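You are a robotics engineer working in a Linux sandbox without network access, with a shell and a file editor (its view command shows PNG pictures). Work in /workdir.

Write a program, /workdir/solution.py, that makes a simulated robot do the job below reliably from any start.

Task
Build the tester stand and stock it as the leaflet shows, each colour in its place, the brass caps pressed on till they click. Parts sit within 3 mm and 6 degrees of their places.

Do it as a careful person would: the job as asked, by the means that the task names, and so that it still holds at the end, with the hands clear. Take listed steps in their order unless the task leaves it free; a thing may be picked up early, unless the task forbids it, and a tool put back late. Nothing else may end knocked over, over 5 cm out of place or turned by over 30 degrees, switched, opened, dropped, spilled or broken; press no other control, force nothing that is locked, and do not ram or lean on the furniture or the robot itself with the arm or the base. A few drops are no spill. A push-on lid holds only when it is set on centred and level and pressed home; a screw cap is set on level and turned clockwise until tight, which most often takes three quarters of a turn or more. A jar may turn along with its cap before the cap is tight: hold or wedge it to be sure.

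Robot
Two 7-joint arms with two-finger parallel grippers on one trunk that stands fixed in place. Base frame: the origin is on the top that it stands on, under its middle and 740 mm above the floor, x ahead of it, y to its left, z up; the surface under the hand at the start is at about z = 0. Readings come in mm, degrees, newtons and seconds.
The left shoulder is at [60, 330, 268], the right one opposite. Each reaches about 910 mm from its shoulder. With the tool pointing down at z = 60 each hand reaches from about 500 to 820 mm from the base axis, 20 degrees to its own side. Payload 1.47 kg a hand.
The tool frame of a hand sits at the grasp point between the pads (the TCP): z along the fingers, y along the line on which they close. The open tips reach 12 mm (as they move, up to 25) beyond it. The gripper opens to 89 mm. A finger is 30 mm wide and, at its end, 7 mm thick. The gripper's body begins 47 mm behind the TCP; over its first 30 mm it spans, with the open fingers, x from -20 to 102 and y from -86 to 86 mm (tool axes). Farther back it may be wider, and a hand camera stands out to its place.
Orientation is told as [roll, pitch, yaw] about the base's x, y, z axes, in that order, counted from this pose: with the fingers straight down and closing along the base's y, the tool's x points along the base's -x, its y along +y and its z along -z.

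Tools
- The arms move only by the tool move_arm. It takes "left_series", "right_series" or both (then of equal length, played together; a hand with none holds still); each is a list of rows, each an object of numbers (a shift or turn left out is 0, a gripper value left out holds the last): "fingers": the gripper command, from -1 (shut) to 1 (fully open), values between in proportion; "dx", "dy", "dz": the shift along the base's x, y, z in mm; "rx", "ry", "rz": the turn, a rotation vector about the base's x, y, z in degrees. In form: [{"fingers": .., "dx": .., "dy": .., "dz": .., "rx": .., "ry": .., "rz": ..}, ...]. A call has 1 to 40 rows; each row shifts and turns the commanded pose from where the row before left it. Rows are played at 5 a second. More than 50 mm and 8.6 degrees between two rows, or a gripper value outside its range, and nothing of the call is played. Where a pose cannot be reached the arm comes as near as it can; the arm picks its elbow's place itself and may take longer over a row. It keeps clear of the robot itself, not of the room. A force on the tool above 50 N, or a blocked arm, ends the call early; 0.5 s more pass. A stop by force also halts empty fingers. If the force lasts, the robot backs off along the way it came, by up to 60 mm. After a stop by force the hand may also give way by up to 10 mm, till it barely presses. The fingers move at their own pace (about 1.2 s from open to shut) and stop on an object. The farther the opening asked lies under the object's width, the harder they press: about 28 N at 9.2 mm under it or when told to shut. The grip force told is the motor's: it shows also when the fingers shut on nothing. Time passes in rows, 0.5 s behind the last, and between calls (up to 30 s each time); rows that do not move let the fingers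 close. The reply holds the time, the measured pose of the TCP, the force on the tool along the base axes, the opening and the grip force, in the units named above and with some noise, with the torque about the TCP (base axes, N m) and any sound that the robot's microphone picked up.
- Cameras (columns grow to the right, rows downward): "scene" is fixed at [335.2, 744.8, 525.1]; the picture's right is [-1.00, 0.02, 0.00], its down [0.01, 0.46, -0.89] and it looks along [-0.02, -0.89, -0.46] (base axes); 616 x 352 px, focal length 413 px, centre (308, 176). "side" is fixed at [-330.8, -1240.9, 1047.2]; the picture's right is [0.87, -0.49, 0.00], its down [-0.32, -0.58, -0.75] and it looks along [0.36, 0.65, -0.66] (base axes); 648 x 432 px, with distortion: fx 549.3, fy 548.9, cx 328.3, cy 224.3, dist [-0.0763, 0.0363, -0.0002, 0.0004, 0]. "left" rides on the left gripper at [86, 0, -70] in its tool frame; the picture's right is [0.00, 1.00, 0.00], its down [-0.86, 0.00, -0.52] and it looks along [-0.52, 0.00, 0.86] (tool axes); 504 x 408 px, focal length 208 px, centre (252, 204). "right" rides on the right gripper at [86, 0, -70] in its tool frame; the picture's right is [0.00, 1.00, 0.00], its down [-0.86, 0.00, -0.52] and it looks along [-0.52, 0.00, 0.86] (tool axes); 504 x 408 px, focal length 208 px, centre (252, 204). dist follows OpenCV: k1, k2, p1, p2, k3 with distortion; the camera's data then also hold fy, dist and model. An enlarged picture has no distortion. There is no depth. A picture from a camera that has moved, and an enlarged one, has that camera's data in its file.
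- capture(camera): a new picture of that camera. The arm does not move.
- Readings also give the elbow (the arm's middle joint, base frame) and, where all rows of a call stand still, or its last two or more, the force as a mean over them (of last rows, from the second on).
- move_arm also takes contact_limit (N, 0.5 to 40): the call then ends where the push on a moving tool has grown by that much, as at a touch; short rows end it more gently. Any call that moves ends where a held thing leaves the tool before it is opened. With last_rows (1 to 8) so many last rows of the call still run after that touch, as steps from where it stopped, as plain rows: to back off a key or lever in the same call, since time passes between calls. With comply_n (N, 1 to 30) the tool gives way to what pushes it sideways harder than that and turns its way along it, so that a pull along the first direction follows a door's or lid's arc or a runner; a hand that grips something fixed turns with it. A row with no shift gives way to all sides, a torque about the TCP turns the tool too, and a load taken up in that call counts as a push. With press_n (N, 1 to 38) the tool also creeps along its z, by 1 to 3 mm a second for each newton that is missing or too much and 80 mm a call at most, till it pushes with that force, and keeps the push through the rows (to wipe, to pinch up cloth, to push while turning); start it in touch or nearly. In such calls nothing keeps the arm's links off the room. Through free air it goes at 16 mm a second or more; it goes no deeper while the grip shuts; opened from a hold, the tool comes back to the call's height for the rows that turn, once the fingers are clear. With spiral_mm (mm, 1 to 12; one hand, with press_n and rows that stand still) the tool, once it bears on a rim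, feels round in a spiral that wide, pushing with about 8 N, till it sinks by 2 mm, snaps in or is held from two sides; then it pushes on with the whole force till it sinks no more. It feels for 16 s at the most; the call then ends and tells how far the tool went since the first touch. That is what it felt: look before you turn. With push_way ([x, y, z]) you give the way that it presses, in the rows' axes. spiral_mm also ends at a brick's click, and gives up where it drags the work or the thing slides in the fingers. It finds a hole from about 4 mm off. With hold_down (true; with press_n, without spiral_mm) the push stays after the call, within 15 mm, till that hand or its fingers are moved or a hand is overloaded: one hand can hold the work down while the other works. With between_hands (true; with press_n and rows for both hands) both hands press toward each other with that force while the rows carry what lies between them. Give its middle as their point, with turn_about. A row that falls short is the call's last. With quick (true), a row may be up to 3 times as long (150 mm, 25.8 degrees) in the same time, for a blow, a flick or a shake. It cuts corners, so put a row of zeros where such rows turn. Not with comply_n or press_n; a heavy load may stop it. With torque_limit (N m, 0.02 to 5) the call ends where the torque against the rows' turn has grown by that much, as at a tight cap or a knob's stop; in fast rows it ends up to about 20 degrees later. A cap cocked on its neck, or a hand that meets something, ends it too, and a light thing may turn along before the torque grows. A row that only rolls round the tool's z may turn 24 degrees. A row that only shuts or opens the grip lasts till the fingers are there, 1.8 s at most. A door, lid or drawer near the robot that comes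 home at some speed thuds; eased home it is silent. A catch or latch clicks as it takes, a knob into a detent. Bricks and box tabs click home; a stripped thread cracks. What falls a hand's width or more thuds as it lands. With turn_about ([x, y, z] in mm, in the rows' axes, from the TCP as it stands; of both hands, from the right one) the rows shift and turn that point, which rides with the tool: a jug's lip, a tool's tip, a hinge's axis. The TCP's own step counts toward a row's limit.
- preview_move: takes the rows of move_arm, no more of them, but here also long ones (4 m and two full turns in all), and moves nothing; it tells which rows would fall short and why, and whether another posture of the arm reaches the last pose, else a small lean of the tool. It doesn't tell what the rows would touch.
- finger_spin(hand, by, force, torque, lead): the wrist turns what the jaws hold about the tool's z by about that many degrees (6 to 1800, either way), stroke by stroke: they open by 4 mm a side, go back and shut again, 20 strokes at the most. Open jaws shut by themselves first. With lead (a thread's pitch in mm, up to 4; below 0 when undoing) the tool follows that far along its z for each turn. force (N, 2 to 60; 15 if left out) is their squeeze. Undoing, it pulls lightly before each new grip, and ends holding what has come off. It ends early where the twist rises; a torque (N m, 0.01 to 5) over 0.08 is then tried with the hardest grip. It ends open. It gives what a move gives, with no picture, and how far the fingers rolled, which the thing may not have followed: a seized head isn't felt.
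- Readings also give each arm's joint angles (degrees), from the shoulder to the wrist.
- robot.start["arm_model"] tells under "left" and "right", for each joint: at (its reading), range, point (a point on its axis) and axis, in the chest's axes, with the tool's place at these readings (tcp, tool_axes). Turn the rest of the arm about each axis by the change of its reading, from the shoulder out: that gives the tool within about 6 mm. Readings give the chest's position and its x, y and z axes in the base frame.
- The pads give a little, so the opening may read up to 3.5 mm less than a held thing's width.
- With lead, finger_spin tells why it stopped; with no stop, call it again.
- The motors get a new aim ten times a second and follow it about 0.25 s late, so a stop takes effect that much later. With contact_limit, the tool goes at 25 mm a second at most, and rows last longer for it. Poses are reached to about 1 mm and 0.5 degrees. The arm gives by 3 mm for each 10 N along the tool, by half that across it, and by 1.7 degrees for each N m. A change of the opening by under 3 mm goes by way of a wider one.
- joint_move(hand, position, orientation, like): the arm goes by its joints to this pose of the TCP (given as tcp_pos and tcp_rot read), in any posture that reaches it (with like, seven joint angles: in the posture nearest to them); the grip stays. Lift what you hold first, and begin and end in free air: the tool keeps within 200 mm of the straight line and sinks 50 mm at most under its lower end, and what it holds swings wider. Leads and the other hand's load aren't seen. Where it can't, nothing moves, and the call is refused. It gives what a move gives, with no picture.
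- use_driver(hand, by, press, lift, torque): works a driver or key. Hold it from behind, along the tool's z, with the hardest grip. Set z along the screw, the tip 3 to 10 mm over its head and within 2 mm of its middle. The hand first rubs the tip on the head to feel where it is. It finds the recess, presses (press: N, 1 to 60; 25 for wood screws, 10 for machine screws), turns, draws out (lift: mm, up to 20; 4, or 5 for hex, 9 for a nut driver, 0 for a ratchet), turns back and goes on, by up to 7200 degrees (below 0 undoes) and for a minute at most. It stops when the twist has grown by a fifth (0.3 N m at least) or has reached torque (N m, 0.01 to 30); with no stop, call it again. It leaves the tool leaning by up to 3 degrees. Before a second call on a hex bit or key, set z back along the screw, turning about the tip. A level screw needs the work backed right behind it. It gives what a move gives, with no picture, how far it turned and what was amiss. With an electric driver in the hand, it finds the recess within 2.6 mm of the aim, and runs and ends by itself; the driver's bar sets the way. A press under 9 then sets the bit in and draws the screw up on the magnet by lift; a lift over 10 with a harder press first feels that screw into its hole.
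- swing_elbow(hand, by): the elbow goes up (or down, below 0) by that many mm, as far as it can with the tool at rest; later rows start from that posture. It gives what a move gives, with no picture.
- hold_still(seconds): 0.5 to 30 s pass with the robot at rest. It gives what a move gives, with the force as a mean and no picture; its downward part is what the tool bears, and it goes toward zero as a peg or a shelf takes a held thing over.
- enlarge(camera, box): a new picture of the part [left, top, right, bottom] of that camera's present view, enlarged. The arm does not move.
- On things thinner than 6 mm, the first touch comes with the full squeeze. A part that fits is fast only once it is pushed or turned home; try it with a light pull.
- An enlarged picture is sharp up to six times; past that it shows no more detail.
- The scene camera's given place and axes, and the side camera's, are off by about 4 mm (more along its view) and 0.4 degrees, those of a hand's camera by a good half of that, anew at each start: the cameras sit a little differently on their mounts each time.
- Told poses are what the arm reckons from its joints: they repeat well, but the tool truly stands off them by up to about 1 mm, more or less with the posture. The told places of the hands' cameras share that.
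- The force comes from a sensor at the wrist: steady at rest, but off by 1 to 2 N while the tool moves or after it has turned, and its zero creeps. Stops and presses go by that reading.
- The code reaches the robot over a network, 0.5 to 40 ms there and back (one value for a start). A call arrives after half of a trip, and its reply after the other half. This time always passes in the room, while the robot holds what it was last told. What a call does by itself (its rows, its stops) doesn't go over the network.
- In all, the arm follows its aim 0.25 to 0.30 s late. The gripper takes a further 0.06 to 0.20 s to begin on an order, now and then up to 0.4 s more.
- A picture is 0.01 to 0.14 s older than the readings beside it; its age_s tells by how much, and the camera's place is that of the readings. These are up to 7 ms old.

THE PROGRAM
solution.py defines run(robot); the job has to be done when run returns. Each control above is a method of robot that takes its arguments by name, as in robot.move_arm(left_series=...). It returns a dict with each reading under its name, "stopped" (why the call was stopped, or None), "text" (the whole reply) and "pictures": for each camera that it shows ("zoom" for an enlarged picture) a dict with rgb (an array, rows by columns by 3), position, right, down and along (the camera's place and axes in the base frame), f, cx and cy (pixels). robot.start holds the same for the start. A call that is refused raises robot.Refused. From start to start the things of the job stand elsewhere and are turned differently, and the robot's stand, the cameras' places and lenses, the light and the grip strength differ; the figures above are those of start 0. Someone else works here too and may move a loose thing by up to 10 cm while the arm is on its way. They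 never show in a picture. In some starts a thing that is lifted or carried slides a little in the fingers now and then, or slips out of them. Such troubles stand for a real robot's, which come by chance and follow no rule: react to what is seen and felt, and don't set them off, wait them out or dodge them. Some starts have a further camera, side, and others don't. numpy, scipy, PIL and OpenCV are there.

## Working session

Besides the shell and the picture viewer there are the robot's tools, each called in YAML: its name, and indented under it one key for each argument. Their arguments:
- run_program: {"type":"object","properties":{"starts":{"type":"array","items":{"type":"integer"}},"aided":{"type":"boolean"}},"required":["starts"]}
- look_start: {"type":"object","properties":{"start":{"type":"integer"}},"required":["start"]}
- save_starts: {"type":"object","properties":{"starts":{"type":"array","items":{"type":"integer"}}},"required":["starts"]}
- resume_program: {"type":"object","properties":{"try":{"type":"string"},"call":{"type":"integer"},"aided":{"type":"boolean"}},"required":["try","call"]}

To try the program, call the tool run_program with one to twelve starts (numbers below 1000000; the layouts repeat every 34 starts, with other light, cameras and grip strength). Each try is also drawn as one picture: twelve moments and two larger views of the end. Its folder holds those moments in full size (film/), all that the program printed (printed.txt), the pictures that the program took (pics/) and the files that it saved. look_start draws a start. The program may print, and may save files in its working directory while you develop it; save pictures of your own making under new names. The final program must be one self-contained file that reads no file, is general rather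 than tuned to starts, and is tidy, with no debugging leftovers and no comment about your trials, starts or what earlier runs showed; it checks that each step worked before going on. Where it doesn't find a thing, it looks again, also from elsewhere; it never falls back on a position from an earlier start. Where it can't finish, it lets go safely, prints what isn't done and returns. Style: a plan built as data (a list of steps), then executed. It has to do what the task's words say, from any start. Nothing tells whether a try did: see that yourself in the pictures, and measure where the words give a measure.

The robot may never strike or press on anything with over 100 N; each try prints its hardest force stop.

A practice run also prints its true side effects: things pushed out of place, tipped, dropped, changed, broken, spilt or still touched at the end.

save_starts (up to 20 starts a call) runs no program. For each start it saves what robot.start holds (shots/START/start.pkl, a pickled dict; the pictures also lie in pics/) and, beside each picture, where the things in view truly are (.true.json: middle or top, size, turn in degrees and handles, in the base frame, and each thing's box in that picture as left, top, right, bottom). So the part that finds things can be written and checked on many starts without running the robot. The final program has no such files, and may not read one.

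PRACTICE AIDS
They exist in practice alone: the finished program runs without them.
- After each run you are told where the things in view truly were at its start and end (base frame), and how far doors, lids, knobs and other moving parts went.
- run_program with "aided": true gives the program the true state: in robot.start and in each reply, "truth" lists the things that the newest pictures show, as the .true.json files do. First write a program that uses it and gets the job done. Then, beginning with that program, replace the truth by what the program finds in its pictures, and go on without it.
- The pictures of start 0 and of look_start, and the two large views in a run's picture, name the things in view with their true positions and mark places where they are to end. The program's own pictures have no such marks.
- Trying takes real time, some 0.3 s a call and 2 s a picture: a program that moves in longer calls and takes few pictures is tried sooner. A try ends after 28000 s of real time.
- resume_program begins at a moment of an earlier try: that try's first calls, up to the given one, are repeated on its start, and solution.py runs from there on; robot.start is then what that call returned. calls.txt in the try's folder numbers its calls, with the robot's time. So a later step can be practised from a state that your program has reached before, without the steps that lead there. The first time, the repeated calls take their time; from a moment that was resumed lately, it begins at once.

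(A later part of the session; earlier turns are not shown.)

```bash
cd /workdir && cat src/d_vision.py src/e_motion.py
```

```text
# ---------------------------------------------------------------- seeing

# For each tint: its hue, how far that may be off, and the saturation from which it counts.
TINTS = {"purple": (269, 27, 0.2), "pink": (344, 17, 0.22), "green": (124, 42, 0.18),
         "yellow": (44, 10, 0.55), "brass": (43, 10, 0.62), "wood": (33, 13, 0.3), "brown": (22, 16, 0.3)}
OPPONENT = np.array([[0.33, 0.34, 0.33], [0.8, -0.8, 0], [0.35, 0.35, -0.7]], np.float32)
DEPTH_CELL, FAR = 3, 1e4


def colour_cast(pictures):
    """The colour that grey things have in these pictures."""
    pixels = np.vstack([p[::4, ::4].reshape(-1, 3) for p in pictures]).astype(np.float32) + 1
    pixels = pixels[(pixels.min(1) > 0.72 * pixels.max(1)) & (pixels.min(1) > 45) & (pixels.max(1) < 245)]
    return np.median(pixels / pixels.mean(1, keepdims=True), 0) if len(pixels) > 100 else np.ones(3, np.float32)


class View:
    """A picture from an arm's camera, with the parts of the robot that are in its way."""

    def __init__(self, picture, arm, blinds):
        self.arm, self.told, self.blinds = arm, arm.tool @ MOUNT, blinds
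        self.load = arm.load.solids() if arm.load else []
        self.f, self.centre = picture["f"], np.array([picture["cx"], picture["cy"]]) - 0.5
        self.rgb = np.asarray(picture["rgb"])
        self.size = np.array(self.rgb.shape[1::-1])
        self.maps = {}

    def camera(self):
        return self.told @ self.arm.mount

    def pixels(self, points):
        """Where points given in the camera's frame appear."""
        return self.centre + self.f * points[..., :2] / np.maximum(points[..., 2:], 1.0)

    def rays(self, pixels):
        return np.concatenate([(pixels - self.centre) / self.f, np.ones(pixels.shape[:-1] + (1,))], -1)

    def smooth(self):
        if "smooth" not in self.maps:
            self.maps["smooth"] = cv2.GaussianBlur(self.rgb.astype(np.float32), (0, 0), 0.7) @ OPPONENT.T
        return self.maps["smooth"]

    def grain(self, blur):
        """For each pixel, the doubled direction of the edges near it; near 1 long on a clear edge."""
        if blur not in self.maps:
            image = cv2.GaussianBlur(self.smooth(), (0, 0), 0.45 * blur)
            dx, dy = (cv2.Sobel(image, -1, *order) * (np.hypot(0.9, 0.45 * blur) / 3.2)
                      for order in ((1, 0), (0, 1)))
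            xx, yy, xy = ((a * b).sum(-1) for a, b in ((dx, dx), (dy, dy), (dx, dy)))
            power = xx + yy + (0.16 * image[..., 0] + 4) ** 2
            self.maps[blur] = cv2.GaussianBlur(np.dstack([(xx - yy) / power, 2 * xy / power]), (0, 0), 0.5 * blur)
        return self.maps[blur]

    def tint(self, name):
        """How well each pixel matches a tint, from 0 to 1."""
        if "hsv" not in self.maps:
            balanced = cv2.GaussianBlur(self.rgb.astype(np.float32), (0, 0), 0.8) / self.arm.cast
            self.maps["hsv"] = cv2.split(cv2.cvtColor(balanced.astype(np.float32), cv2.COLOR_RGB2HSV))
        if name not in self.maps:
            hue, saturation, value = self.maps["hsv"]
            light = value / np.percentile(value[::8, ::8], 70)
            if name == "dark":
                self.maps[name] = ramp(light, 0.6, 0.35)
            else:
                middle, width, least = TINTS[name]
                off = np.abs((hue - middle + 180) % 360 - 180)
                self.maps[name] = (ramp(off, 1.4 * width, 0.7 * width) * ramp(value, 14, 28)
                                   * ramp(saturation, least - 0.1, least + 0.08)
                                   * (ramp(light, 0.9, 0.7) if name == "brown" else 1))
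        return self.maps[name]

    def depths(self, solids):
        """How far the camera sees in each cell of its picture before one of the solids."""
        cells = np.ceil(self.size / DEPTH_CELL).astype(int)
        rays = self.rays(np.dstack(np.meshgrid(*map(np.arange, cells))) * DEPTH_CELL + 1.0)
        depth = np.full(cells[::-1], FAR, np.float32)
        for solid in placed(inverse(self.camera()), solids):
            corners = apply(solid.pose, solid.half * lattice(*[(-1, 1)] * 3))
            if corners[:, 2].max() > 10:
                spots = self.pixels(corners) / DEPTH_CELL
                (u0, v0), (u1, v1) = np.clip([spots.min(0) - 1, spots.max(0) + 2], 0, cells).astype(int)
                if u1 > u0 and v1 > v0:
                    depth[v0:v1, u0:u1] = np.minimum(depth[v0:v1, u0:u1], entry(np.zeros(3), rays[v0:v1, u0:u1], solid))
        return depth


class Sight:
    """A view of one thing among the solids that may hide it, without the places of the masks."""

    def __init__(self, view, solids, masks=()):
        if "blinds" not in view.maps:
            view.maps["blinds"] = cv2.erode(view.depths(view.blinds), np.ones((3, 3), np.uint8))
        self.view, self.depth = view, np.minimum(view.maps["blinds"], view.depths(solids))
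        self.depth[view.depths(masks) < FAR] = 0

    def scale(self, T):
        """The size of a pixel at this pose."""
        return np.linalg.norm(T[:3, 3] - self.view.told[:3, 3]) / self.view.f

    def spots(self, points):
        """The pixels of points in the camera's frame, and which of them are in plain view."""
        pixels = self.view.pixels(points)
        inside = np.clip(pixels, 2, self.view.size - 3)
        u, v = np.moveaxis((inside + 0.5).astype(int), -1, 0)
        seen = ((pixels[..., 0] == inside[..., 0]) & (pixels[..., 1] == inside[..., 1]) & (points[..., 2] > 20)
                & (points[..., 2] < self.depth[v // DEPTH_CELL, u // DEPTH_CELL] + 3))
        return (v, u), seen

    def edge_votes(self, kind, poses, coarse):
        """For each pose, the summed likeness of its outline to the picture, and the count."""
        local = inverse(self.view.camera()) @ poses
        eyes = -np.einsum("nji,nj->ni", local[:, :3, :3], local[:, :3, 3])
        skip = max(1, len(kind.edges) // (70 if len(poses) > 1500 else 160))
        points, ways, facing = kind.outline(eyes, skip)
        points, ways = apply(local, points), ways @ np.swapaxes(local[:, :3, :3], 1, 2)
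        at, seen = self.spots(points)
        seen &= facing
        du, dv = (ways[..., k] * points[..., 2] - ways[..., 2] * points[..., k] for k in (0, 1))
        distance = np.median(np.linalg.norm(local[:, :3, 3], axis=1))
        grain = self.view.grain(2 ** int(np.clip(np.round(np.log2(coarse * self.view.f / distance)), 0, 4)))[at]
        likeness = (grain[..., 0] * (dv ** 2 - du ** 2) - grain[..., 1] * 2 * du * dv) / (du ** 2 + dv ** 2 + 1e-6)
        return np.array([(likeness * seen).sum(1), seen.sum(1)]) * skip

    def paint_votes(self, samples, tint, poses):
        local = inverse(self.view.camera()) @ poses
        points, normals = apply(local, samples[:, 0]), samples[:, 1] @ np.swapaxes(local[:, :3, :3], 1, 2)
        at, seen = self.spots(points)
        weight = seen * ramp(-(normals * unit(points)).sum(-1), 0.1, 0.5)
        return np.array([(self.view.tint(tint)[at] * weight).sum(1), weight.sum(1)])

    def matches(self, kind, T, reach):
        """For each visible edge sample: its place, the way across it, and the nearest edges."""
        camera = self.view.camera()
        local = inverse(camera) @ T
        eye = inverse(local)[:3, 3]
        points, ways, facing = (a[0] for a in kind.outline(eye[None]))
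        rays = points - eye
        length = np.linalg.norm(rays, axis=1)
        for solid in kind.solids:
            facing = facing & (entry(eye, rays, solid, 0.5) > 1 - 3 / length)
        points, ways = apply(local, points), ways @ local[:3, :3].T
        across = np.cross(unit(points), ways)
        slant = np.linalg.norm(across, axis=1)
        keep = facing & self.spots(points)[1] & (slant > 0.15)
        points, ways, across = points[keep], ways[keep] / slant[keep, None], unit(across[keep])
        if not len(points):
            return None
        pixel = np.median(points[:, 2]) / self.view.f
        step = max(0.7 * pixel, reach / 30)
        offsets = span(reach + 3 * step, step)
        image = self.view.smooth()
        profile = 0
        for along in span(max(1.5 * pixel, 0.8), max(0.75 * pixel, 0.4)):
            line = (points + along * ways)[:, None] + offsets[:, None] * across[:, None]
            profile = profile + cv2.remap(image, self.view.pixels(line).astype(np.float32), None,
                                          cv2.INTER_LINEAR, borderMode=cv2.BORDER_REPLICATE) / 5
        rise = np.linalg.norm(profile[:, 2:] - profile[:, :-2], axis=-1)
        before, here, after = rise[:, :-2], rise[:, 1:-1], rise[:, 2:]
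        contrast = here / (0.045 * profile[:, 2:-2, 0] + 2.5)
        strength = np.where((here > before) & (here >= after), contrast ** 2 / (contrast ** 2 + 1), 0)
        places = offsets[2:-2] + step * np.clip((after - before) / (2 * (2 * here - before - after) + 1e-6), -0.5, 0.5)
        best = np.argsort(-strength / (1 + (places / reach) ** 2), axis=1)[:, :4]
        places, strength = (np.take_along_axis(a, best, 1) for a in (places, strength))
        return Matches(apply(camera, points), across @ camera[:3, :3].T, places, strength,
                       slant[keep], np.full(len(points), pixel))


Matches = namedtuple("Matches", "points across places strength slant pixel")
Fit = namedtuple("Fit", "kind pose edges paint count")


def paint_share(thing, poses, sights):
    """How well the colours at each pose are those of the thing."""
    total, count = np.stack([
        sum(s.paint_votes(samples, thing.colour if tint == "own" else tint, poses) for s in sights)
        for tint, samples in thing.kind.paint.items()], 1)
    weight = np.minimum(count, 2) + 0.1
    return np.prod(((total + 0.02) / (count + 1)) ** (weight / weight.sum(0)), 0)


def likeness(thing, poses, sights, coarse):
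    out = []
    for part in np.array_split(poses, len(poses) // 4000 + 1):
        total, count = sum(s.edge_votes(thing.kind, part, coarse) for s in sights)
        out.append(total / (count + 0.15 * len(thing.kind.edges)) + 0.4 * paint_share(thing, part, sights))
    return np.concatenate(out)


def moved(poses, frames, twists):
    """Each pose moved by a twist along the axes of its frame."""
    return twisted(frames, twists) @ np.linalg.inv(frames) @ poses


def central(kind, poses, axes=None):
    """Frames at the middle of the part, with the given axes or those of the table."""
    frames = np.tile(pose(axes=axes), (len(poses), 1, 1))
    frames[:, :3, 3] = apply(poses, kind.middle[None])[:, 0]
    return frames


def distinct(kind, poses, scores, apart, most):
    """The best poses, leaving out those that nearly repeat a better one."""
    order = np.argsort(-scores)[:60 * most]
    reach = np.abs(kind.corners - kind.middle).max(0)
    axes = poses[order, :3, :3]
    first = axes[:, :, 0] * (not kind.round)
    marks = np.hstack([apply(poses[order], kind.middle[None])[:, 0], axes[:, :, 2] * reach[2] * 0.7,
                       first * reach[0] * 0.7 if len(kind.turns) == 1 else first * first[:, :1] * reach[0] * 0.5])
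    kept, free = [], np.ones(len(order), bool)
    while free.any() and len(kept) < most:
        k = np.argmax(free)
        kept.append(order[k])
        free &= np.linalg.norm(marks - marks[k], axis=1) > apart
    return poses[kept]


def narrow(thing, poses, sights, coarse, sigma, axes, random, most=24):
    """Anneals a cloud of poses toward those that look most like the thing."""
    kind = thing.kind
    while True:
        best = distinct(kind, poses, likeness(thing, poses, sights, coarse), 1.5 * coarse, most)
        if coarse < 1.3:
            return best
        spread = np.minimum(sigma, np.repeat([0.7 * coarse, np.degrees(0.9 * coarse / kind.radius)], 3))
        poses = np.repeat(best, 40, 0)
        twists = random.normal(size=(len(poses), 6)) * spread
        twists[::40] = 0
        poses = moved(poses, central(kind, poses, axes), twists)
        coarse, most = coarse / 1.6, max(8, int(most / 1.4))


def levers(frame, found):
    """How far each matched sample moves across its edge with each twist of the frame."""
    across = found.across @ frame[:3, :3]
    return np.hstack([across, np.radians(np.cross(apply(inverse(frame), found.points), across))])


def twist_between(frame, start, end):
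    change = inverse(frame) @ end @ inverse(start) @ frame
    return np.r_[change[:3, 3], rotvec(change)]


MOUNT_SIGMA = np.array([2.5, 2.5, 3.5, 0.3, 0.3, 0.3])
BLURS = (4.0, 2.5, 1.6, 1.0, 0.6, 0.4)

# A thing's pose starts at `pose` and is held near `expected` by `sigma`, along the axes of `frame`.
Prior = namedtuple("Prior", "thing pose sights expected frame sigma")


def refine(priors, arms=()):
    """Pulls the outlines of things onto the edges seen; also solves for these arms' camera mounts."""
    stiffness = np.concatenate([p.sigma for p in priors] + [MOUNT_SIGMA] * len(arms)) ** -2.0
    poses = [p.pose for p in priors]
    for blur in BLURS[0 if arms else 2 if priors[0].sigma[:3].max() > 1.5 else 3:]:
        found = [(p, s.view, s.matches(p.thing.kind, T, 3 * blur * max(1, s.scale(T))))
                 for p, T in zip(priors, poses) for s in p.sights]
        found = [item for item in found if item[2]]
        if not found:
            return [Fit(p.thing.kind, T, 0.0, 0.0, 0) for p, T in zip(priors, poses)]
        slopes = np.vstack([np.hstack([levers(p.frame, f) * (p is owner) for p in priors]
                                      + [levers(view.camera(), f) * -int(arm is view.arm) for arm in arms])
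                            for owner, view, f in found])
        places, strength, slant, pixel = (np.concatenate([getattr(f, name) for *_, f in found])
                                          for name in ("places", "strength", "slant", "pixel"))
        width = blur * np.maximum(1, 1.3 * pixel)[:, None]
        trust = 0.25 * slant / np.maximum(0.3, 0.6 * pixel) ** 2
        offset = np.concatenate([twist_between(p.frame, p.expected, T) for p, T in zip(priors, poses)]
                                + [twist_between(np.eye(4), np.eye(4), arm.mount) for arm in arms])
        step = np.zeros(len(stiffness))
        for _ in range(5):
            pull = strength * np.exp(-0.5 * ((places - (slopes @ step)[:, None]) / width) ** 2)
            weight = pull / (pull.sum(1, keepdims=True) + 0.25) * trust[:, None]
            step = np.linalg.solve((slopes.T * weight.sum(1)) @ slopes + np.diag(stiffness),
                                   slopes.T @ (weight * places).sum(1) - stiffness * offset)
        twists = step.reshape(-1, 6)
        poses = [moved(T, p.frame, twist)[0] for p, T, twist in zip(priors, poses, twists)]
        for arm, twist in zip(arms, twists[len(priors):]):
            arm.mount = twisted(arm.mount, twist)[0]
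    near = (strength * np.exp(-0.5 * ((places - (slopes @ step)[:, None]) / (1.3 * width)) ** 2)).max(1)
    shares = [slant * np.concatenate([np.full(len(f.points), p is owner) for owner, _, f in found]) for p in priors]
    return [Fit(p.thing.kind, T, near @ share / (share.sum() + 5), paint_share(p.thing, T[None], p.sights)[0],
< truncated lines 282-302 >
...ht.depth[v // DEPTH_CELL, u // DEPTH_CELL]
        found = np.hstack([np.tile(camera[:3, 3], (len(u), 1)), rays[0], np.cross(*rays), depth[:, None]])
        spots.append(found[(rays[0][:, 2] < -0.2) & (camera[2, 3] + depth * rays[0][:, 2] < max(floors) + 8)])
    spots = np.vstack(spots)
    if not len(spots):
        return np.zeros((0, 4, 4))
    tries = 4 * count
    poses = np.tile(rest, (tries, 1, 1))
    if kind.grips:
        lean = random.normal(size=(tries, 3)) * [1, 1, 0] * min(30, 600 / kind.radius if not kind.round else 30)
        poses = twisted(np.eye(4), np.c_[0 * lean, lean * (random.random((tries, 1)) < 0.3)]) @ poses
    poses[:, 2, 3] = random.choice(floors, tries) - lowest(kind, poses)
    edges = np.array([*kind.edges, *(((r, 0, z), UP, UP, UP) for r, z, _, _ in kind.flanks)])
    edge = edges[random.integers(len(edges), size=tries)] @ np.swapaxes(poses[:, :3, :3], 1, 2)
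    level = np.flatnonzero((np.abs(edge[:, 1, 2]) < 0.25) & (edge[:, 2:, 2].max(1) > -0.1))[:count]
    poses, edge = poses[level], edge[level]
    eye, ray, normal = np.swapaxes(spots[random.integers(len(spots), size=len(poses)), :9].reshape(-1, 3, 3), 0, 1)
    target = eye + ray * ((edge[:, 0, 2] + poses[:, 2, 3] - eye[:, 2]) / ray[:, 2])[:, None]
    yaw = heading(normal.T) + random.choice((-90, 90), len(poses)) - heading(edge[:, 1].T)
    spin = twisted(np.eye(4), np.outer(yaw, [0, 0, 0, 0, 0, 1]))
    poses = spin @ poses
    poses[:, :2, 3] = (target - (spin[:, :3, :3] @ edge[:, 0, :, None])[..., 0])[:, :2]
    return poses


# ---------------------------------------------------------------- moving

CRUISE = 120.0
UNSEEN_TOP = 245.0
UNSEEN = block((500, 1800, UNSEEN_TOP), (550, 0, UNSEEN_TOP / 2))

# Each search for a way tries so many more stopovers, which have a load so much above its ends.
ROUTE_SEARCHES = ((0, 0, 0), (40, -100, 60), (200, -100, 110), (60, 110, 170), (150, 110, 500), (400, -500, 500))


def fences(right, left):
    """Solids that keep the elbows out of the room beside the table's ends, which is not seen."""
    return [block((600, 600, 2000), (-130, y, 0)) for y in (min(right, -520) - 300, max(left, 520) + 300)]


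class Setback(Exception):
    """A step did not work out and has to be planned afresh."""


class Arm:
    """One arm: its readings, its commanded pose, its camera's error and what it holds."""

    def __init__(self, hand):
        self.hand = hand
        self.mount, self.cast = np.eye(4), np.ones(3)
        self.aim = self.wide = self.load = self.hold = self.gripped = None

    def read(self, reply):
        def value(name):
            return np.array(reply[f"{self.hand}_{name}"], float)

        attitude = Rotation.from_euler("xyz", value("tcp_rot"), degrees=True).as_matrix()
        self.tool = pose(value("tcp_pos"), attitude) @ DOWN
        self.joints, self.force = value("joint angles"), value("force")
        self.width, self.squeeze = float(value("width")), float(value("grasp_force"))
        if self.aim is None or max(gap(self.aim, self.tool)) > 2.5:
            self.aim = self.tool
        if self.load:
            self.load.pose = self.tool @ self.hold

    def check_load(self):
        """The jaws shut further when their load slips out."""
        if self.load and self.width < self.gripped - 2.5:
            thing, self.load = self.load, None
            thing.lose()
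            raise Setback(f"the {thing} slipped out of the fingers")

    def body(self):
        """Balls that fill the hand and its load, in the tool frame."""
        balls = hand_balls(self.width)
        return np.vstack([balls, carried(self.hold, self.load.kind.balls)]) if self.load else balls

    def limbs(self):
        return np.vstack(link_balls(self.hand, link_poses(self.hand, self.joints)))

    def balls(self):
        return np.vstack([self.limbs(), carried(self.tool, self.body())])


class Mover:
    """Moves the two arms among the things that are known to stand on the table."""

    def __init__(self, robot):
        self.robot = robot
        self.arms = {hand: Arm(hand) for hand in HANDS}
        self.things, self.keep_out, self.clicked = [], [], False
        self.random = np.random.default_rng(0)
        self.read(robot.start)

    def read(self, reply):
        self.clicked |= bool(re.search(r"heard:.*(click|snap)", reply.get("text", "")))
        for arm in self.arms.values():
            arm.read(reply)
        for arm in self.arms.values():
            arm.check_load()
        return reply

    def other(self, arm):
        return self.arms[HANDS[arm.hand == HANDS[0]]]

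    def resting(self, *but):
        """The things with a known place on the table."""
        held = [arm.load for arm in self.arms.values()]
        return [thing for thing in self.things if thing.pose is not None and thing not in (*but, *held)]

    def solids(self, *but):
        return [solid for thing in self.resting(*but) for solid in thing.solids()]

    def arm_room(self, arm, joints, body, solids, others=None):
        """Room that the links have to spare in each posture: to things, mast, arm and other arm."""
        links = link_poses(arm.hand, joints)
        limbs, tool = link_balls(arm.hand, links), carried(links[-1], body)
        moving = np.concatenate(limbs[1:], -2)
        far_end = np.concatenate([moving, tool], -2)
        others = self.other(arm).balls() if others is None else others
        return np.stack([room(moving, solids + self.keep_out + [TABLE, WALL]) - 20, room(moving, MAST) - 15,
                         self_room(limbs, tool) - 22, ball_room(far_end, others) - 35], -1)

    def leeway(self, arm, joints, floor):
        """Each kind of room that an arm on its way has to spare, for each posture."""
        body, solids = arm.body(), self.solids()
        tool = carried(link_poses(arm.hand, joints)[-1], body)
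        return np.c_[self.arm_room(arm, joints, body, solids),
                     room(tool, solids + self.keep_out + MAST + [WALL]) - 30,
                     (tool[..., 2] - tool[..., 3]).min(-1) - floor]

    def open_way(self, arm, a, b, spare, floor):
        """Whether the joints can go straight from a to b; `spare` is the leeway at both ends."""
        count = int(np.clip(np.abs((b - a) * [1, 1, 1, 0.8, 0.5, 0.5, 0.3]).sum() / 3, 3, 60))
        joints = np.linspace(a, b, count + 1)
        path = link_poses(arm.hand, joints)[-1][:, :3, 3]
        bulge = np.linalg.norm(path - np.linspace(path[0], path[-1], count + 1), axis=1).max()
        if bulge > 150 or path[:, 2].min() < min(path[0, 2], path[-1, 2]) - 35:
            return False
        from_ends = np.abs(joints[:, None] - [a, b]).max(-1)
        needed = np.minimum(np.min(spare + from_ends[..., None] / 4, 1), 0) - 2
        return all((self.leeway(arm, joints[part], floor) >= needed[part]).all()
                   for part in (slice(2, None, 4), np.arange(count + 1) % 4 != 2))

    def nearest_posture(self, arm, tool, like):
        joints = postures(arm.hand, tool, 2.0)
        return joints[np.argmin(((joints - like) ** 2).sum(1))] if len(joints) else None

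    def stopovers(self, arm, goal, count):
        """Postures that a way round things may lead through."""
        out, line = [PARKED], np.linspace(arm.joints, goal, 5)
        tools = link_poses(arm.hand, line)[-1]
        tools[:, :3, 3] = np.linspace(tools[0, :3, 3], tools[-1, :3, 3], 5)
        for tool, like in zip(tools, line):
            out += [self.nearest_posture(arm, shift(z=lift) @ tool, like) for lift in (20, 50, 85, 130, 170, 260)]
        out = [joints for joints in out if joints is not None]
        pairs = np.array(out + [arm.joints, goal])[self.random.integers(len(out) + 2, size=(2, count))]
        share = self.random.random((count, 1))
        scatter = self.random.normal(size=(count, 7)) * self.random.uniform(0, 40, (count, 1))
        mixed = pairs[0] * share + pairs[1] * (1 - share) + scatter
        return np.vstack([out, mixed[joint_slack(mixed) > 4]])

    def route(self, arm, goal, floor):
        """The postures along a short free way to the goal; a load is carried as low as may be."""
        nodes = np.array([arm.joints, goal])
        spare = self.leeway(arm, nodes, floor)
        tested = {}
        for count, least, most in ROUTE_SEARCHES:
            if count:
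                extra = self.stopovers(arm, goal, count)
                leeway = self.leeway(arm, extra, floor)
                clear = leeway.min(1) > 0
                nodes, spare = np.vstack([nodes, extra[clear]]), np.vstack([spare, leeway[clear]])
            change = np.abs(nodes[:, None] - nodes)
            height = spare[:, -1] - spare[:2, -1].max()
            barred = ((height < least) | (height > most)) & (np.arange(len(nodes)) > 1) & bool(arm.load)
            cost = 45 + change.max(-1) + change[..., :6].sum(-1) / 2 + np.maximum(height, 0) * bool(arm.load)
            cost[(change[..., :6].max(-1) > 110) | barred] = np.inf
            for _ in range(count + 2):
                for pair, free in tested.items():
                    if not free:
                        cost[pair] = cost[pair[::-1]] = np.inf
                before = dijkstra(cost, indices=0, return_predecessors=True)[1]
                if before[1] < 0:
                    break
                chain = [1]
                while chain[0]:
                    chain.insert(0, before[chain[0]])
                for a, b in zip(chain, chain[1:]):
                    if (a, b) not in tested:
                        tested[a, b] = self.open_way(arm, nodes[a], nodes[b], spare[[a, b]], floor)
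                    if not tested[a, b]:
                        break
                else:
                    return nodes[chain[1:]]
        raise Setback(f"no free way for the {arm.hand} arm")

    def joint_move(self, arm, tool, like):
        """Moves by the joints; tells whether the robot took the order."""
        attitude = Rotation.from_matrix((tool @ DOWN)[:3, :3]).as_euler("xyz", degrees=True)
        try:
            reply = self.robot.joint_move(hand=arm.hand, position=tool[:3, 3].tolist(),
                                          orientation=attitude.tolist(), like=like.tolist())
        except self.robot.Refused:
            return False
        arm.aim = tool
        if self.read(reply)["stopped"]:
            raise Setback(f"the {arm.hand} arm was stopped on its way")
        return True

    def swing(self, arm, joints, splits=2):
        """Goes to a posture. A move that the robot refuses is split up, and at last made in rows."""
        tool = link_poses(arm.hand, joints)[-1]
        if self.joint_move(arm, tool, joints):
            return
        if splits:
            self.swing(arm, (arm.joints + joints) / 2, splits - 1)
            self.swing(arm, joints, splits - 1)
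        elif not self.glide(arm, tool, contact_limit=10) or max(gap(arm.tool, tool)) > 8:
            raise Setback(f"the {arm.hand} arm does not get through")

    def travel(self, arm, goal, floor=CRUISE):
        """Takes the arm to a posture, with hand and load above the loose things."""
        for _ in range(3 if np.abs(arm.joints - goal).max() > 1 else 0):
            for joints in self.route(arm, goal, floor):
                self.swing(arm, joints)
                if np.abs(arm.joints - joints).max() > 25:
                    break
            else:
                return
        if max(gap(arm.tool, link_poses(arm.hand, goal)[-1])) > 8:
            raise Setback(f"the {arm.hand} arm does not get through")

    def park(self, arm, floor=CRUISE):
        if np.abs(arm.joints - PARKED).max() > 12:
            self.travel(arm, PARKED, floor)

    def play(self, arm, steps, width=None, **options):
        """Plays steps (shift, rotation vector); the jaws set out for `width` with the first."""
        rows = [dict(zip(("dx", "dy", "dz", "rx", "ry", "rz"), map(float, step))) for step in steps]
        if width is not None:
            rows[0]["fingers"] = float(np.clip(2 * width / OPEN - 1, -1, 1))
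        for step in steps:
            arm.aim = pose(arm.aim[:3, 3] + step[:3], (turn(*step[3:]) @ arm.aim)[:3, :3])
        reply = self.read(self.robot.move_arm(**{f"{arm.hand}_series": rows}, **options))
        if reply["stopped"] or "press_n" in options:
            arm.aim = arm.tool
        return reply

    def glide(self, arm, tool, stride=30.0, **options):
        """Takes the tool straight to a pose; tells whether it got there without a stop."""
        change = np.r_[tool[:3, 3] - arm.aim[:3, 3], rotvec(tool @ inverse(arm.aim))]
        count = max(np.linalg.norm(change[:3]) / stride, np.linalg.norm(change[3:]) / 6, 1)
        count = min(int(np.ceil(count)), 40)
        return not self.play(arm, [change / count] * count, **options)["stopped"]

    def climb(self, arm, strides, **options):
        """Moves the tool up, or down, by each of the strides."""
        return self.play(arm, np.outer(strides, [0, 0, 1, 0, 0, 0]), **options)

    def push(self, arm, force, rows):
        """Presses straight down and gives way to the sides."""
        return self.play(arm, np.zeros((rows, 6)), press_n=force, comply_n=2, push_way=[0, 0, -1])

    def wiggle(self, arm, radius):
        """Goes once round a small circle while pressing lightly down."""
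        circle = radius * spokes(8)
        shifts = np.diff(np.vstack([0 * UP, circle, circle[0], 0 * UP]), axis=0)
        self.play(arm, np.c_[shifts, 0 * shifts], press_n=3, push_way=[0, 0, -1])

    def ease(self, arm):
        """Ends a push, which has left the commanded pose below the true one."""
        if not self.joint_move(arm, arm.tool, arm.joints):
            self.climb(arm, [0.8 * max(arm.force[2], 0)])
        arm.aim = arm.tool

    def jaws(self, arm, width):
        self.play(arm, np.zeros((1, 6)), width)

    def hover_height(self, arm, tool):
        """How far above this pose the hand and its load are clear of everything."""
        lifts = np.arange(0, 300, 10.0)
        balls = carried(np.array([shift(z=lift) @ tool for lift in lifts]), arm.body())
        clear = (room(balls, self.solids()) > 33) & ((balls[..., 2] - balls[..., 3]).min(1) > CRUISE + 3)
        return lifts[np.argmax(clear) if clear.any() else -1]

    def hover(self, arm, tool, like):
        """Takes the arm to a place above a pose of the tool, in a posture near `like`."""
        joints = self.nearest_posture(arm, shift(z=self.hover_height(arm, tool)) @ tool, like)
        if joints is None:
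            raise Setback(f"out of the {arm.hand} arm's reach")
        self.travel(arm, joints)

    def rise(self, arm):
        """Lifts the hand straight up till it is free to travel, gently at first."""
        height = self.hover_height(arm, arm.tool)
        if height:
            strides = np.diff(np.minimum(np.cumsum([0, 4, 8, 12, 16] + [25] * 12), height))
            self.climb(arm, strides[strides > 0])
```

```bash
cd /workdir && cat src/f_finding.py
```

```text
# ---------------------------------------------------------------- finding

# How far a pose is expected to be off (shift, then turn), for each way that a thing is kept.
FLAT = np.array([6, 6, 1, 0.2, 0.2, 4.0])
LOOSE = np.array([6, 6, 3, 4, 4, 6.0])
STANDING = np.array([6, 6, 0.5, 0.15, 0.15, 6])
STILL = np.array([0.7, 0.7, 0.5, 0.2, 0.2, 2])
FIRM = np.array([1, 1, 0.7, 0.2, 0.2, 0.3])
SWAYED = np.array([0.8, 0.8, 0.3, 0.4, 0.4, 1.5])
PROUD = np.array([1, 1, 7, 0.5, 0.5, 2])
GRIPPED = np.array([0.5, 0.7, 0.5, 0.3, 0.25, 0.6])
SLID = np.array([3, 0.7, 6, 0.3, 0.6, 0.6])
SLIPPED = np.array([4, 0.7, 5, 0.7, 6, 1.5])
FLOORS = (0, 0, 9, 9, 26)
STAND_LEVELS = (10, 18, 26, 26, 38, 50, 70, 90)


def merit(fit):
    """How good a fit is. A part's plain side fits too easily, and counts for less."""
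    underside = (fit.pose[2, 2] < -0.6) * (0.07 if fit.kind is CAP else -0.08)
    return fit.edges * ramp(fit.paint, -0.1, 0.3) + 0.4 * fit.paint + underside


def convincing(fit):
    return fit.edges > 0.27 and fit.paint > 0.15 and merit(fit) > 0.45


def plausible(fit):
    """Whether a fit will do for a thing that is expected there; glare may bleach its colour."""
    if not fit.kind.grips:
        return fit.edges > 0.36
    return convincing(fit) or fit.edges > 0.55 and fit.paint > 0.04


def refuted(fit):
    """Whether the views show the fit's place well, and nothing like the thing there."""
    return fit.count > 40 and not plausible(fit) and fit.edges < (0.3 if fit.kind.grips and fit.paint > 0.1 else 0.55)


def likeliest(fits, margin=0.04, score=merit):
    """The first of the fits, unless a later and odder one is clearly better."""
    return fits[np.argmax([score(fit) - k * margin - bool(k) * 3 / (fit.count + 5) for k, fit in enumerate(fits)])]


def stood(kind, T):
    """The pose in which the thing would stand upright on the floor nearest to its foot."""
    floor = min(FLOORS, key=lambda z: abs(z - T[2, 3])) if kind.grips else 0
    return pose([*apply(T, kind.middle)[:2], floor]) @ turn(z=heading(T[:3, 0])) @ pose(-kind.middle * [1, 1, 0])


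def misfit(kind, T, wanted):
    """How far the worst corner of the part is from where it is wanted."""
    return np.linalg.norm(apply(T, kind.corners) - apply(matched(kind, wanted, T), kind.corners), axis=1).max()


def station(x, y, z, yaw):
    """The tool's pose when its camera looks straight down from this point."""
    return shift(x, y, z) @ turn(z=yaw) @ turn(y=CAMERA_TILT) @ DOWN @ shift(*-MOUNT[:3, 3])


class Finder(Mover):
    """Keeps the poses of the things up to date with the hand cameras."""

    def __init__(self, robot):
        super().__init__(robot)
        self.sockets = []
        for arm in self.arms.values():
            arm.wide = robot.capture(camera=arm.hand)["pictures"][arm.hand]

    def look(self, arm, points=None, box=None):
        """A picture from the arm's camera, enlarged to a box or round some points."""
        if points is not None:
            box = self.box_round(arm, points)
        reply = self.robot.enlarge(camera=arm.hand, box=box) if box else self.robot.capture(camera=arm.hand)
        balls = np.vstack([arm.limbs(), self.other(arm).balls()])
        blinds = placed(arm.tool, hand_solids(arm.width)) + MAST + [block([1.8 * r] * 3, at) for *at, r in balls]
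        return View(reply["pictures"]["zoom" if box else arm.hand], arm, blinds)

    def box_round(self, arm, points):
        wide = View(arm.wide, arm, [])
        pixels = np.clip(wide.pixels(apply(inverse(wide.camera()), points)), 0, wide.size)
        low, high = pixels.min(0) - 12, pixels.max(0) + 12
        size = wide.size * np.clip(((high - low) / wide.size).max(), 0.2, 1)
        corner = np.clip((low + high - size) / 2, 0, wide.size - size)
        return np.r_[corner, corner + size].round().astype(int).tolist()

    def sights(self, thing, views, masks=()):
        solids = self.solids(thing)
        return [Sight(view, solids + ([] if thing is view.arm.load else view.load), masks) for view in views]

    def hovering(self, thing, poses):
        """How far each pose is from resting on something: afloat, and sunk into it."""
        kind = thing.kind
        probes = carried(poses, np.vstack([np.c_[kind.corners, np.zeros(len(kind.corners))],
                                           np.r_[kind.middle, 0.9 * kind.solids[0].half.min()]]))
        others = self.resting(thing)
        floors = [solid for other in others if other.kind is not LEAFLET for solid in other.solids()]
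        cores = [solid for other in others for solid in placed(other.pose, other.kind.core)]
        return np.array([room(probes, floors + [TABLE], 15.0), -room(probes, cores + [TABLE], 0.0)])

    def supported(self, thing, fit):
        """The fit, marked down as far as it has the thing afloat or sunk into something."""
        flaw = self.hovering(thing, fit.pose[None]).max()
        return fit._replace(edges=max(fit.edges - 0.02 * max(flaw - 3, 0), 0) * (flaw < 12))

    def candidates(self, thing, sights, rest, floors):
        """Fits of the thing anywhere in sight, lying about as `rest` says on one of the floors."""
        kind = thing.kind
        large = kind.radius > 100
        poses = guesses(thing, sights, rest, floors, 12000 if large else 6000, self.random)
        poses = poses[self.hovering(thing, poses).max(0) < (9.5 if large else 4)] if len(poses) else poses
        sigma = np.array([50, 50, 2, 30, 30, 30.0]) if kind.grips else FLAT * [8, 8, 1, 1, 1, 8]
        for T in narrow(thing, poses, sights, 7 if large else 4, sigma, None, self.random)[:3] if len(poses) else ():
            fit, = refine([Prior(thing, T, sights, T, central(kind, T[None])[0], sigma)])
            yield self.supported(thing, fit)

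    def free_sockets(self, thing):
        taken = [other.socket for other in self.things if other is not thing]
        return [socket for socket in self.sockets
                if socket.kind is thing.kind and socket not in taken and socket.holder.pose is not None]

    def socket_near(self, thing, T, distance, degrees):
        """The socket in which the thing would have about this pose, or None."""
        for socket in self.free_sockets(thing):
            seat = matched(thing.kind, socket.pose(), T)
            apart = np.linalg.norm(apply(T, thing.kind.middle) - apply(seat, thing.kind.middle))
            if apart < distance and gap(T, seat)[1] < degrees:
                return socket
        return None

    def search(self, thing, views):
        """The best fit of the thing in a socket, or else anywhere but on a part that looks like it."""
        kind, sights = thing.kind, self.sights(thing, views)
        fits = [self.fit(thing, sights, socket.pose(), LOOSE / 3) for socket in self.free_sockets(thing)]
        sights = self.sights(thing, views, [solid for other in self.resting(thing) for solid in other.solids()
                                            if other.kind.grips and other.hue() == thing.hue()])
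        rests = [rest for other in kind.rests[1:] or kind.rests for rest in (kind.rests[0], other)]
        lays = [(rest, FLOORS if kind.grips else FLOORS[:1]) for rest in (rests * 3)[:6]]
        lays += [(rest, STAND_LEVELS) for rest in rests if kind.grips]
        for rest, floors in lays:
            if any(fit.edges > 0.45 and merit(fit) > 0.75
                   and min(angle(fit.pose[2, :3], r[2, :3]) for r in kind.rests) < 8 for fit in fits):
                break
            fits += self.candidates(thing, sights, rest, floors)
        return max(fits, key=merit, default=None)

    def fit(self, thing, sights, expected, sigma, frame=None):
        """The best fit of the thing near the expected pose; `sigma` goes by the axes of `frame`."""
        frame = central(thing.kind, expected[None])[0] if frame is None else frame
        starts = [expected]
        if sigma[:3].max() > 1.5:
            cloud = moved(expected, frame, self.random.normal(size=(600, 6)) * sigma * 0.8)
            starts += [*narrow(thing, cloud, sights, 2.0, sigma, frame[:3, :3], self.random, 8)[:2]]
        fits = [refine([Prior(thing, T, sights, expected, frame, sigma)])[0] for T in starts]
        return max(fits, key=lambda f: merit(f) - 0.004 * np.sum((twist_between(frame, expected, f.pose) / sigma) ** 2))

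    def still_fit(self, thing, sights):
        """The fit of a thing that has not moved, or that sits in the socket at its place."""
        socket = thing.socket or self.socket_near(thing, thing.pose, 14, 15)
        if not socket:
            return self.fit(thing, sights, thing.pose, STILL)
        seat = matched(thing.kind, socket.pose(), thing.pose)
        fit = self.fit(thing, sights, seat, STILL)
        return fit if fit.edges > 0.5 and misfit(thing.kind, fit.pose, seat) < 2.5 else fit._replace(pose=seat)

    def near_fit(self, thing, views):
        """The best fit of a thing near its last pose; the plainest account of it comes first."""
        kind, sights = thing.kind, self.sights(thing, views)
        if not kind.grips:
            return likeliest([self.fit(thing, sights, stood(kind, thing.pose), sigma) for sigma in (FIRM, FLAT)], 0.05)
        still = self.still_fit(thing, sights)
        if thing.socket and (still.count < 40 or still.edges > 0.55 and plausible(still)):
            return still
        loose = self.fit(thing, sights, thing.pose, LOOSE)
        if not thing.upright():
            return likeliest([still, loose], 0)
        standing = self.fit(thing, sights, stood(kind, loose.pose), STANDING)
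        if self.socket_near(thing, still.pose, 3, 6):
            return likeliest([still, likeliest([standing, loose])], 0.1)
        return likeliest([standing, still, loose])

    def settle(self, thing, T):
        """Notes a thing's pose, or that it is lost if T is None; what it holds goes along."""
        if T is None:
            thing.lose()
        else:
            thing.pose, thing.socket, thing.lost_at = T, self.socket_near(thing, T, 3, 6), None
        for rider in self.things:
            if rider.socket and rider.socket.holder is thing:
                rider.pose = rider.socket.pose()

    def track(self, thing, views):
        """Updates the pose of a thing that should be in the views; tells whether it is there."""
        fit = self.near_fit(thing, views)
        if plausible(fit):
            self.settle(thing, fit.pose)
        return plausible(fit) or bool(thing.socket) and not refuted(fit)

    def follow(self, thing, views):
        """Tracks a thing in the newest view, and in all of them if it has not moved meanwhile."""
        before = thing.middle()
        if not self.track(thing, views[-1:]):
            return False
        return len(views) == 1 or np.linalg.norm(thing.middle() - before) > 6 or self.track(thing, views)

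    def track_load(self, arm, views):
        """Updates how the load sits in the fingers; tells whether it may be taken to sit so."""
        thing, sights = arm.load, self.sights(arm.load, views)
        pads = arm.tool @ shift(z=12)
        fits = [self.fit(thing, sights, thing.pose, sigma, pads) for sigma in (GRIPPED, SLID, SLIPPED)]
        if not any(plausible(fit) and fit.edges > 0.5 for fit in fits):
            fits.append(self.fit(thing, sights, thing.pose, SLIPPED * [2, 1, 2, 1, 3, 1], pads))
        fit = likeliest(fits, 0.03, lambda fit: fit.edges + 0.15 * fit.paint)
        if plausible(fit):
            thing.pose, arm.hold = fit.pose, inverse(arm.tool) @ fit.pose
        return not refuted(fit)

    def go_and_look(self, arm, tool, floor=CRUISE, **where):
        """A view from this pose of the tool, or None if the arm cannot go there."""
        joints = postures(arm.hand, tool)
        joints = joints[self.leeway(arm, joints, floor).min(1) > 0] if len(joints) else joints
        if not len(joints):
            return None
        try:
            self.travel(arm, joints[np.argmin(strain(arm.hand, joints) + np.abs(joints - arm.joints).max(1) / 200)], floor)
        except Setback:
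            return None
        return self.look(arm, **where)

    def sweep(self, floor, varied):
        """Views of the whole table from above, by both arms; if varied, from new places."""
        views = []
        for arm in self.arms.values():
            self.park(self.other(arm), floor)
            width, height = arm.wide["rgb"].shape[1::-1]
            box = [width // 6, 0, width - width // 6, height * 2 // 3]
            for y, yaw in ((520, 90), (270, 90), (400, -90), (130, -90)):
                x, y, z, yaw = [330, y, 470, yaw] + varied * self.random.uniform(-1, 1, 4) * [110, 110, 30, 60]
                side = SIDE[arm.hand]
                views.append(self.go_and_look(arm, station(x, y * side, z, yaw * side), floor, box=box))
        return [view for view in views if view]

    def circle(self, arm, middle, zoom=None):
        """Close views of a place from all round, enlarged to show `zoom` mm about it."""
        self.park(self.other(arm))
        views = []
        points = zoom and middle + zoom * lattice((-1, 1), (-1, 1), (0, 0.5))
        for yaw in (-135, -45, 45, 135):
            tools = [pose(middle) @ turn(z=yaw) @ shift(back, 0, height) @ DOWN
                     for back in (-40, 40) for height in (170, 230, 290)]
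            views += itertools.islice(filter(None, (self.go_and_look(arm, T, points=points) for T in tools)), 1)
        return views

    def look_round(self, middle, zoom=None):
        """Close views of a place, by the arm that gets round it more easily or else by both."""
        views = []
        for arm in sorted(self.arms.values(), key=lambda arm: abs(np.linalg.norm(middle - SHOULDER[arm.hand]) - 450)):
            if len(views) < 3:
                views += self.circle(arm, middle, zoom)
        return views

    def calibrate(self, things, views):
        """Finds how the cameras sit on their mounts from several views of flat things."""
        things = [thing for thing in things if thing.pose is not None]
        for _ in range(2 if things else 0):
            level = [stood(thing.kind, thing.pose) for thing in things]
            priors = [Prior(t, T, self.sights(t, views), T, T, FLAT * [1, 1, 0.3, 0.3, 0.3, 1]) for t, T in zip(things, level)]
            for thing, fit in zip(things, refine(priors, list(self.arms.values()))):
                self.settle(thing, fit.pose)

    def read_leaflet(self, leaflet, views):
        """The colours of the four columns, from left to right, or None if they are not clear."""
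        sights = self.sights(leaflet, views)
        votes = np.zeros((len(DISCS), len(COLOURS)))
        for k, disc in enumerate(DISCS):
            spots = [(disc + PAGE[:3, :3] @ (x, y, 0), PAGE[:3, 2]) for x, y in lattice(span(4, 2), span(4, 2))]
            for j, colour in enumerate(COLOURS):
                total, count = sum(s.paint_votes(np.array(spots), colour, leaflet.pose[None]) for s in sights)
                votes[k, j] = total[0] / (count[0] + 1)
        orders = sorted(itertools.permutations(range(len(COLOURS))), key=lambda o: -votes[range(len(o)), o].sum())
        lead = np.diff([votes[range(len(o)), o].sum() for o in orders[1::-1]])[0]
        return [COLOURS[j] for j in orders[0]] if lead > 0.3 else None
```

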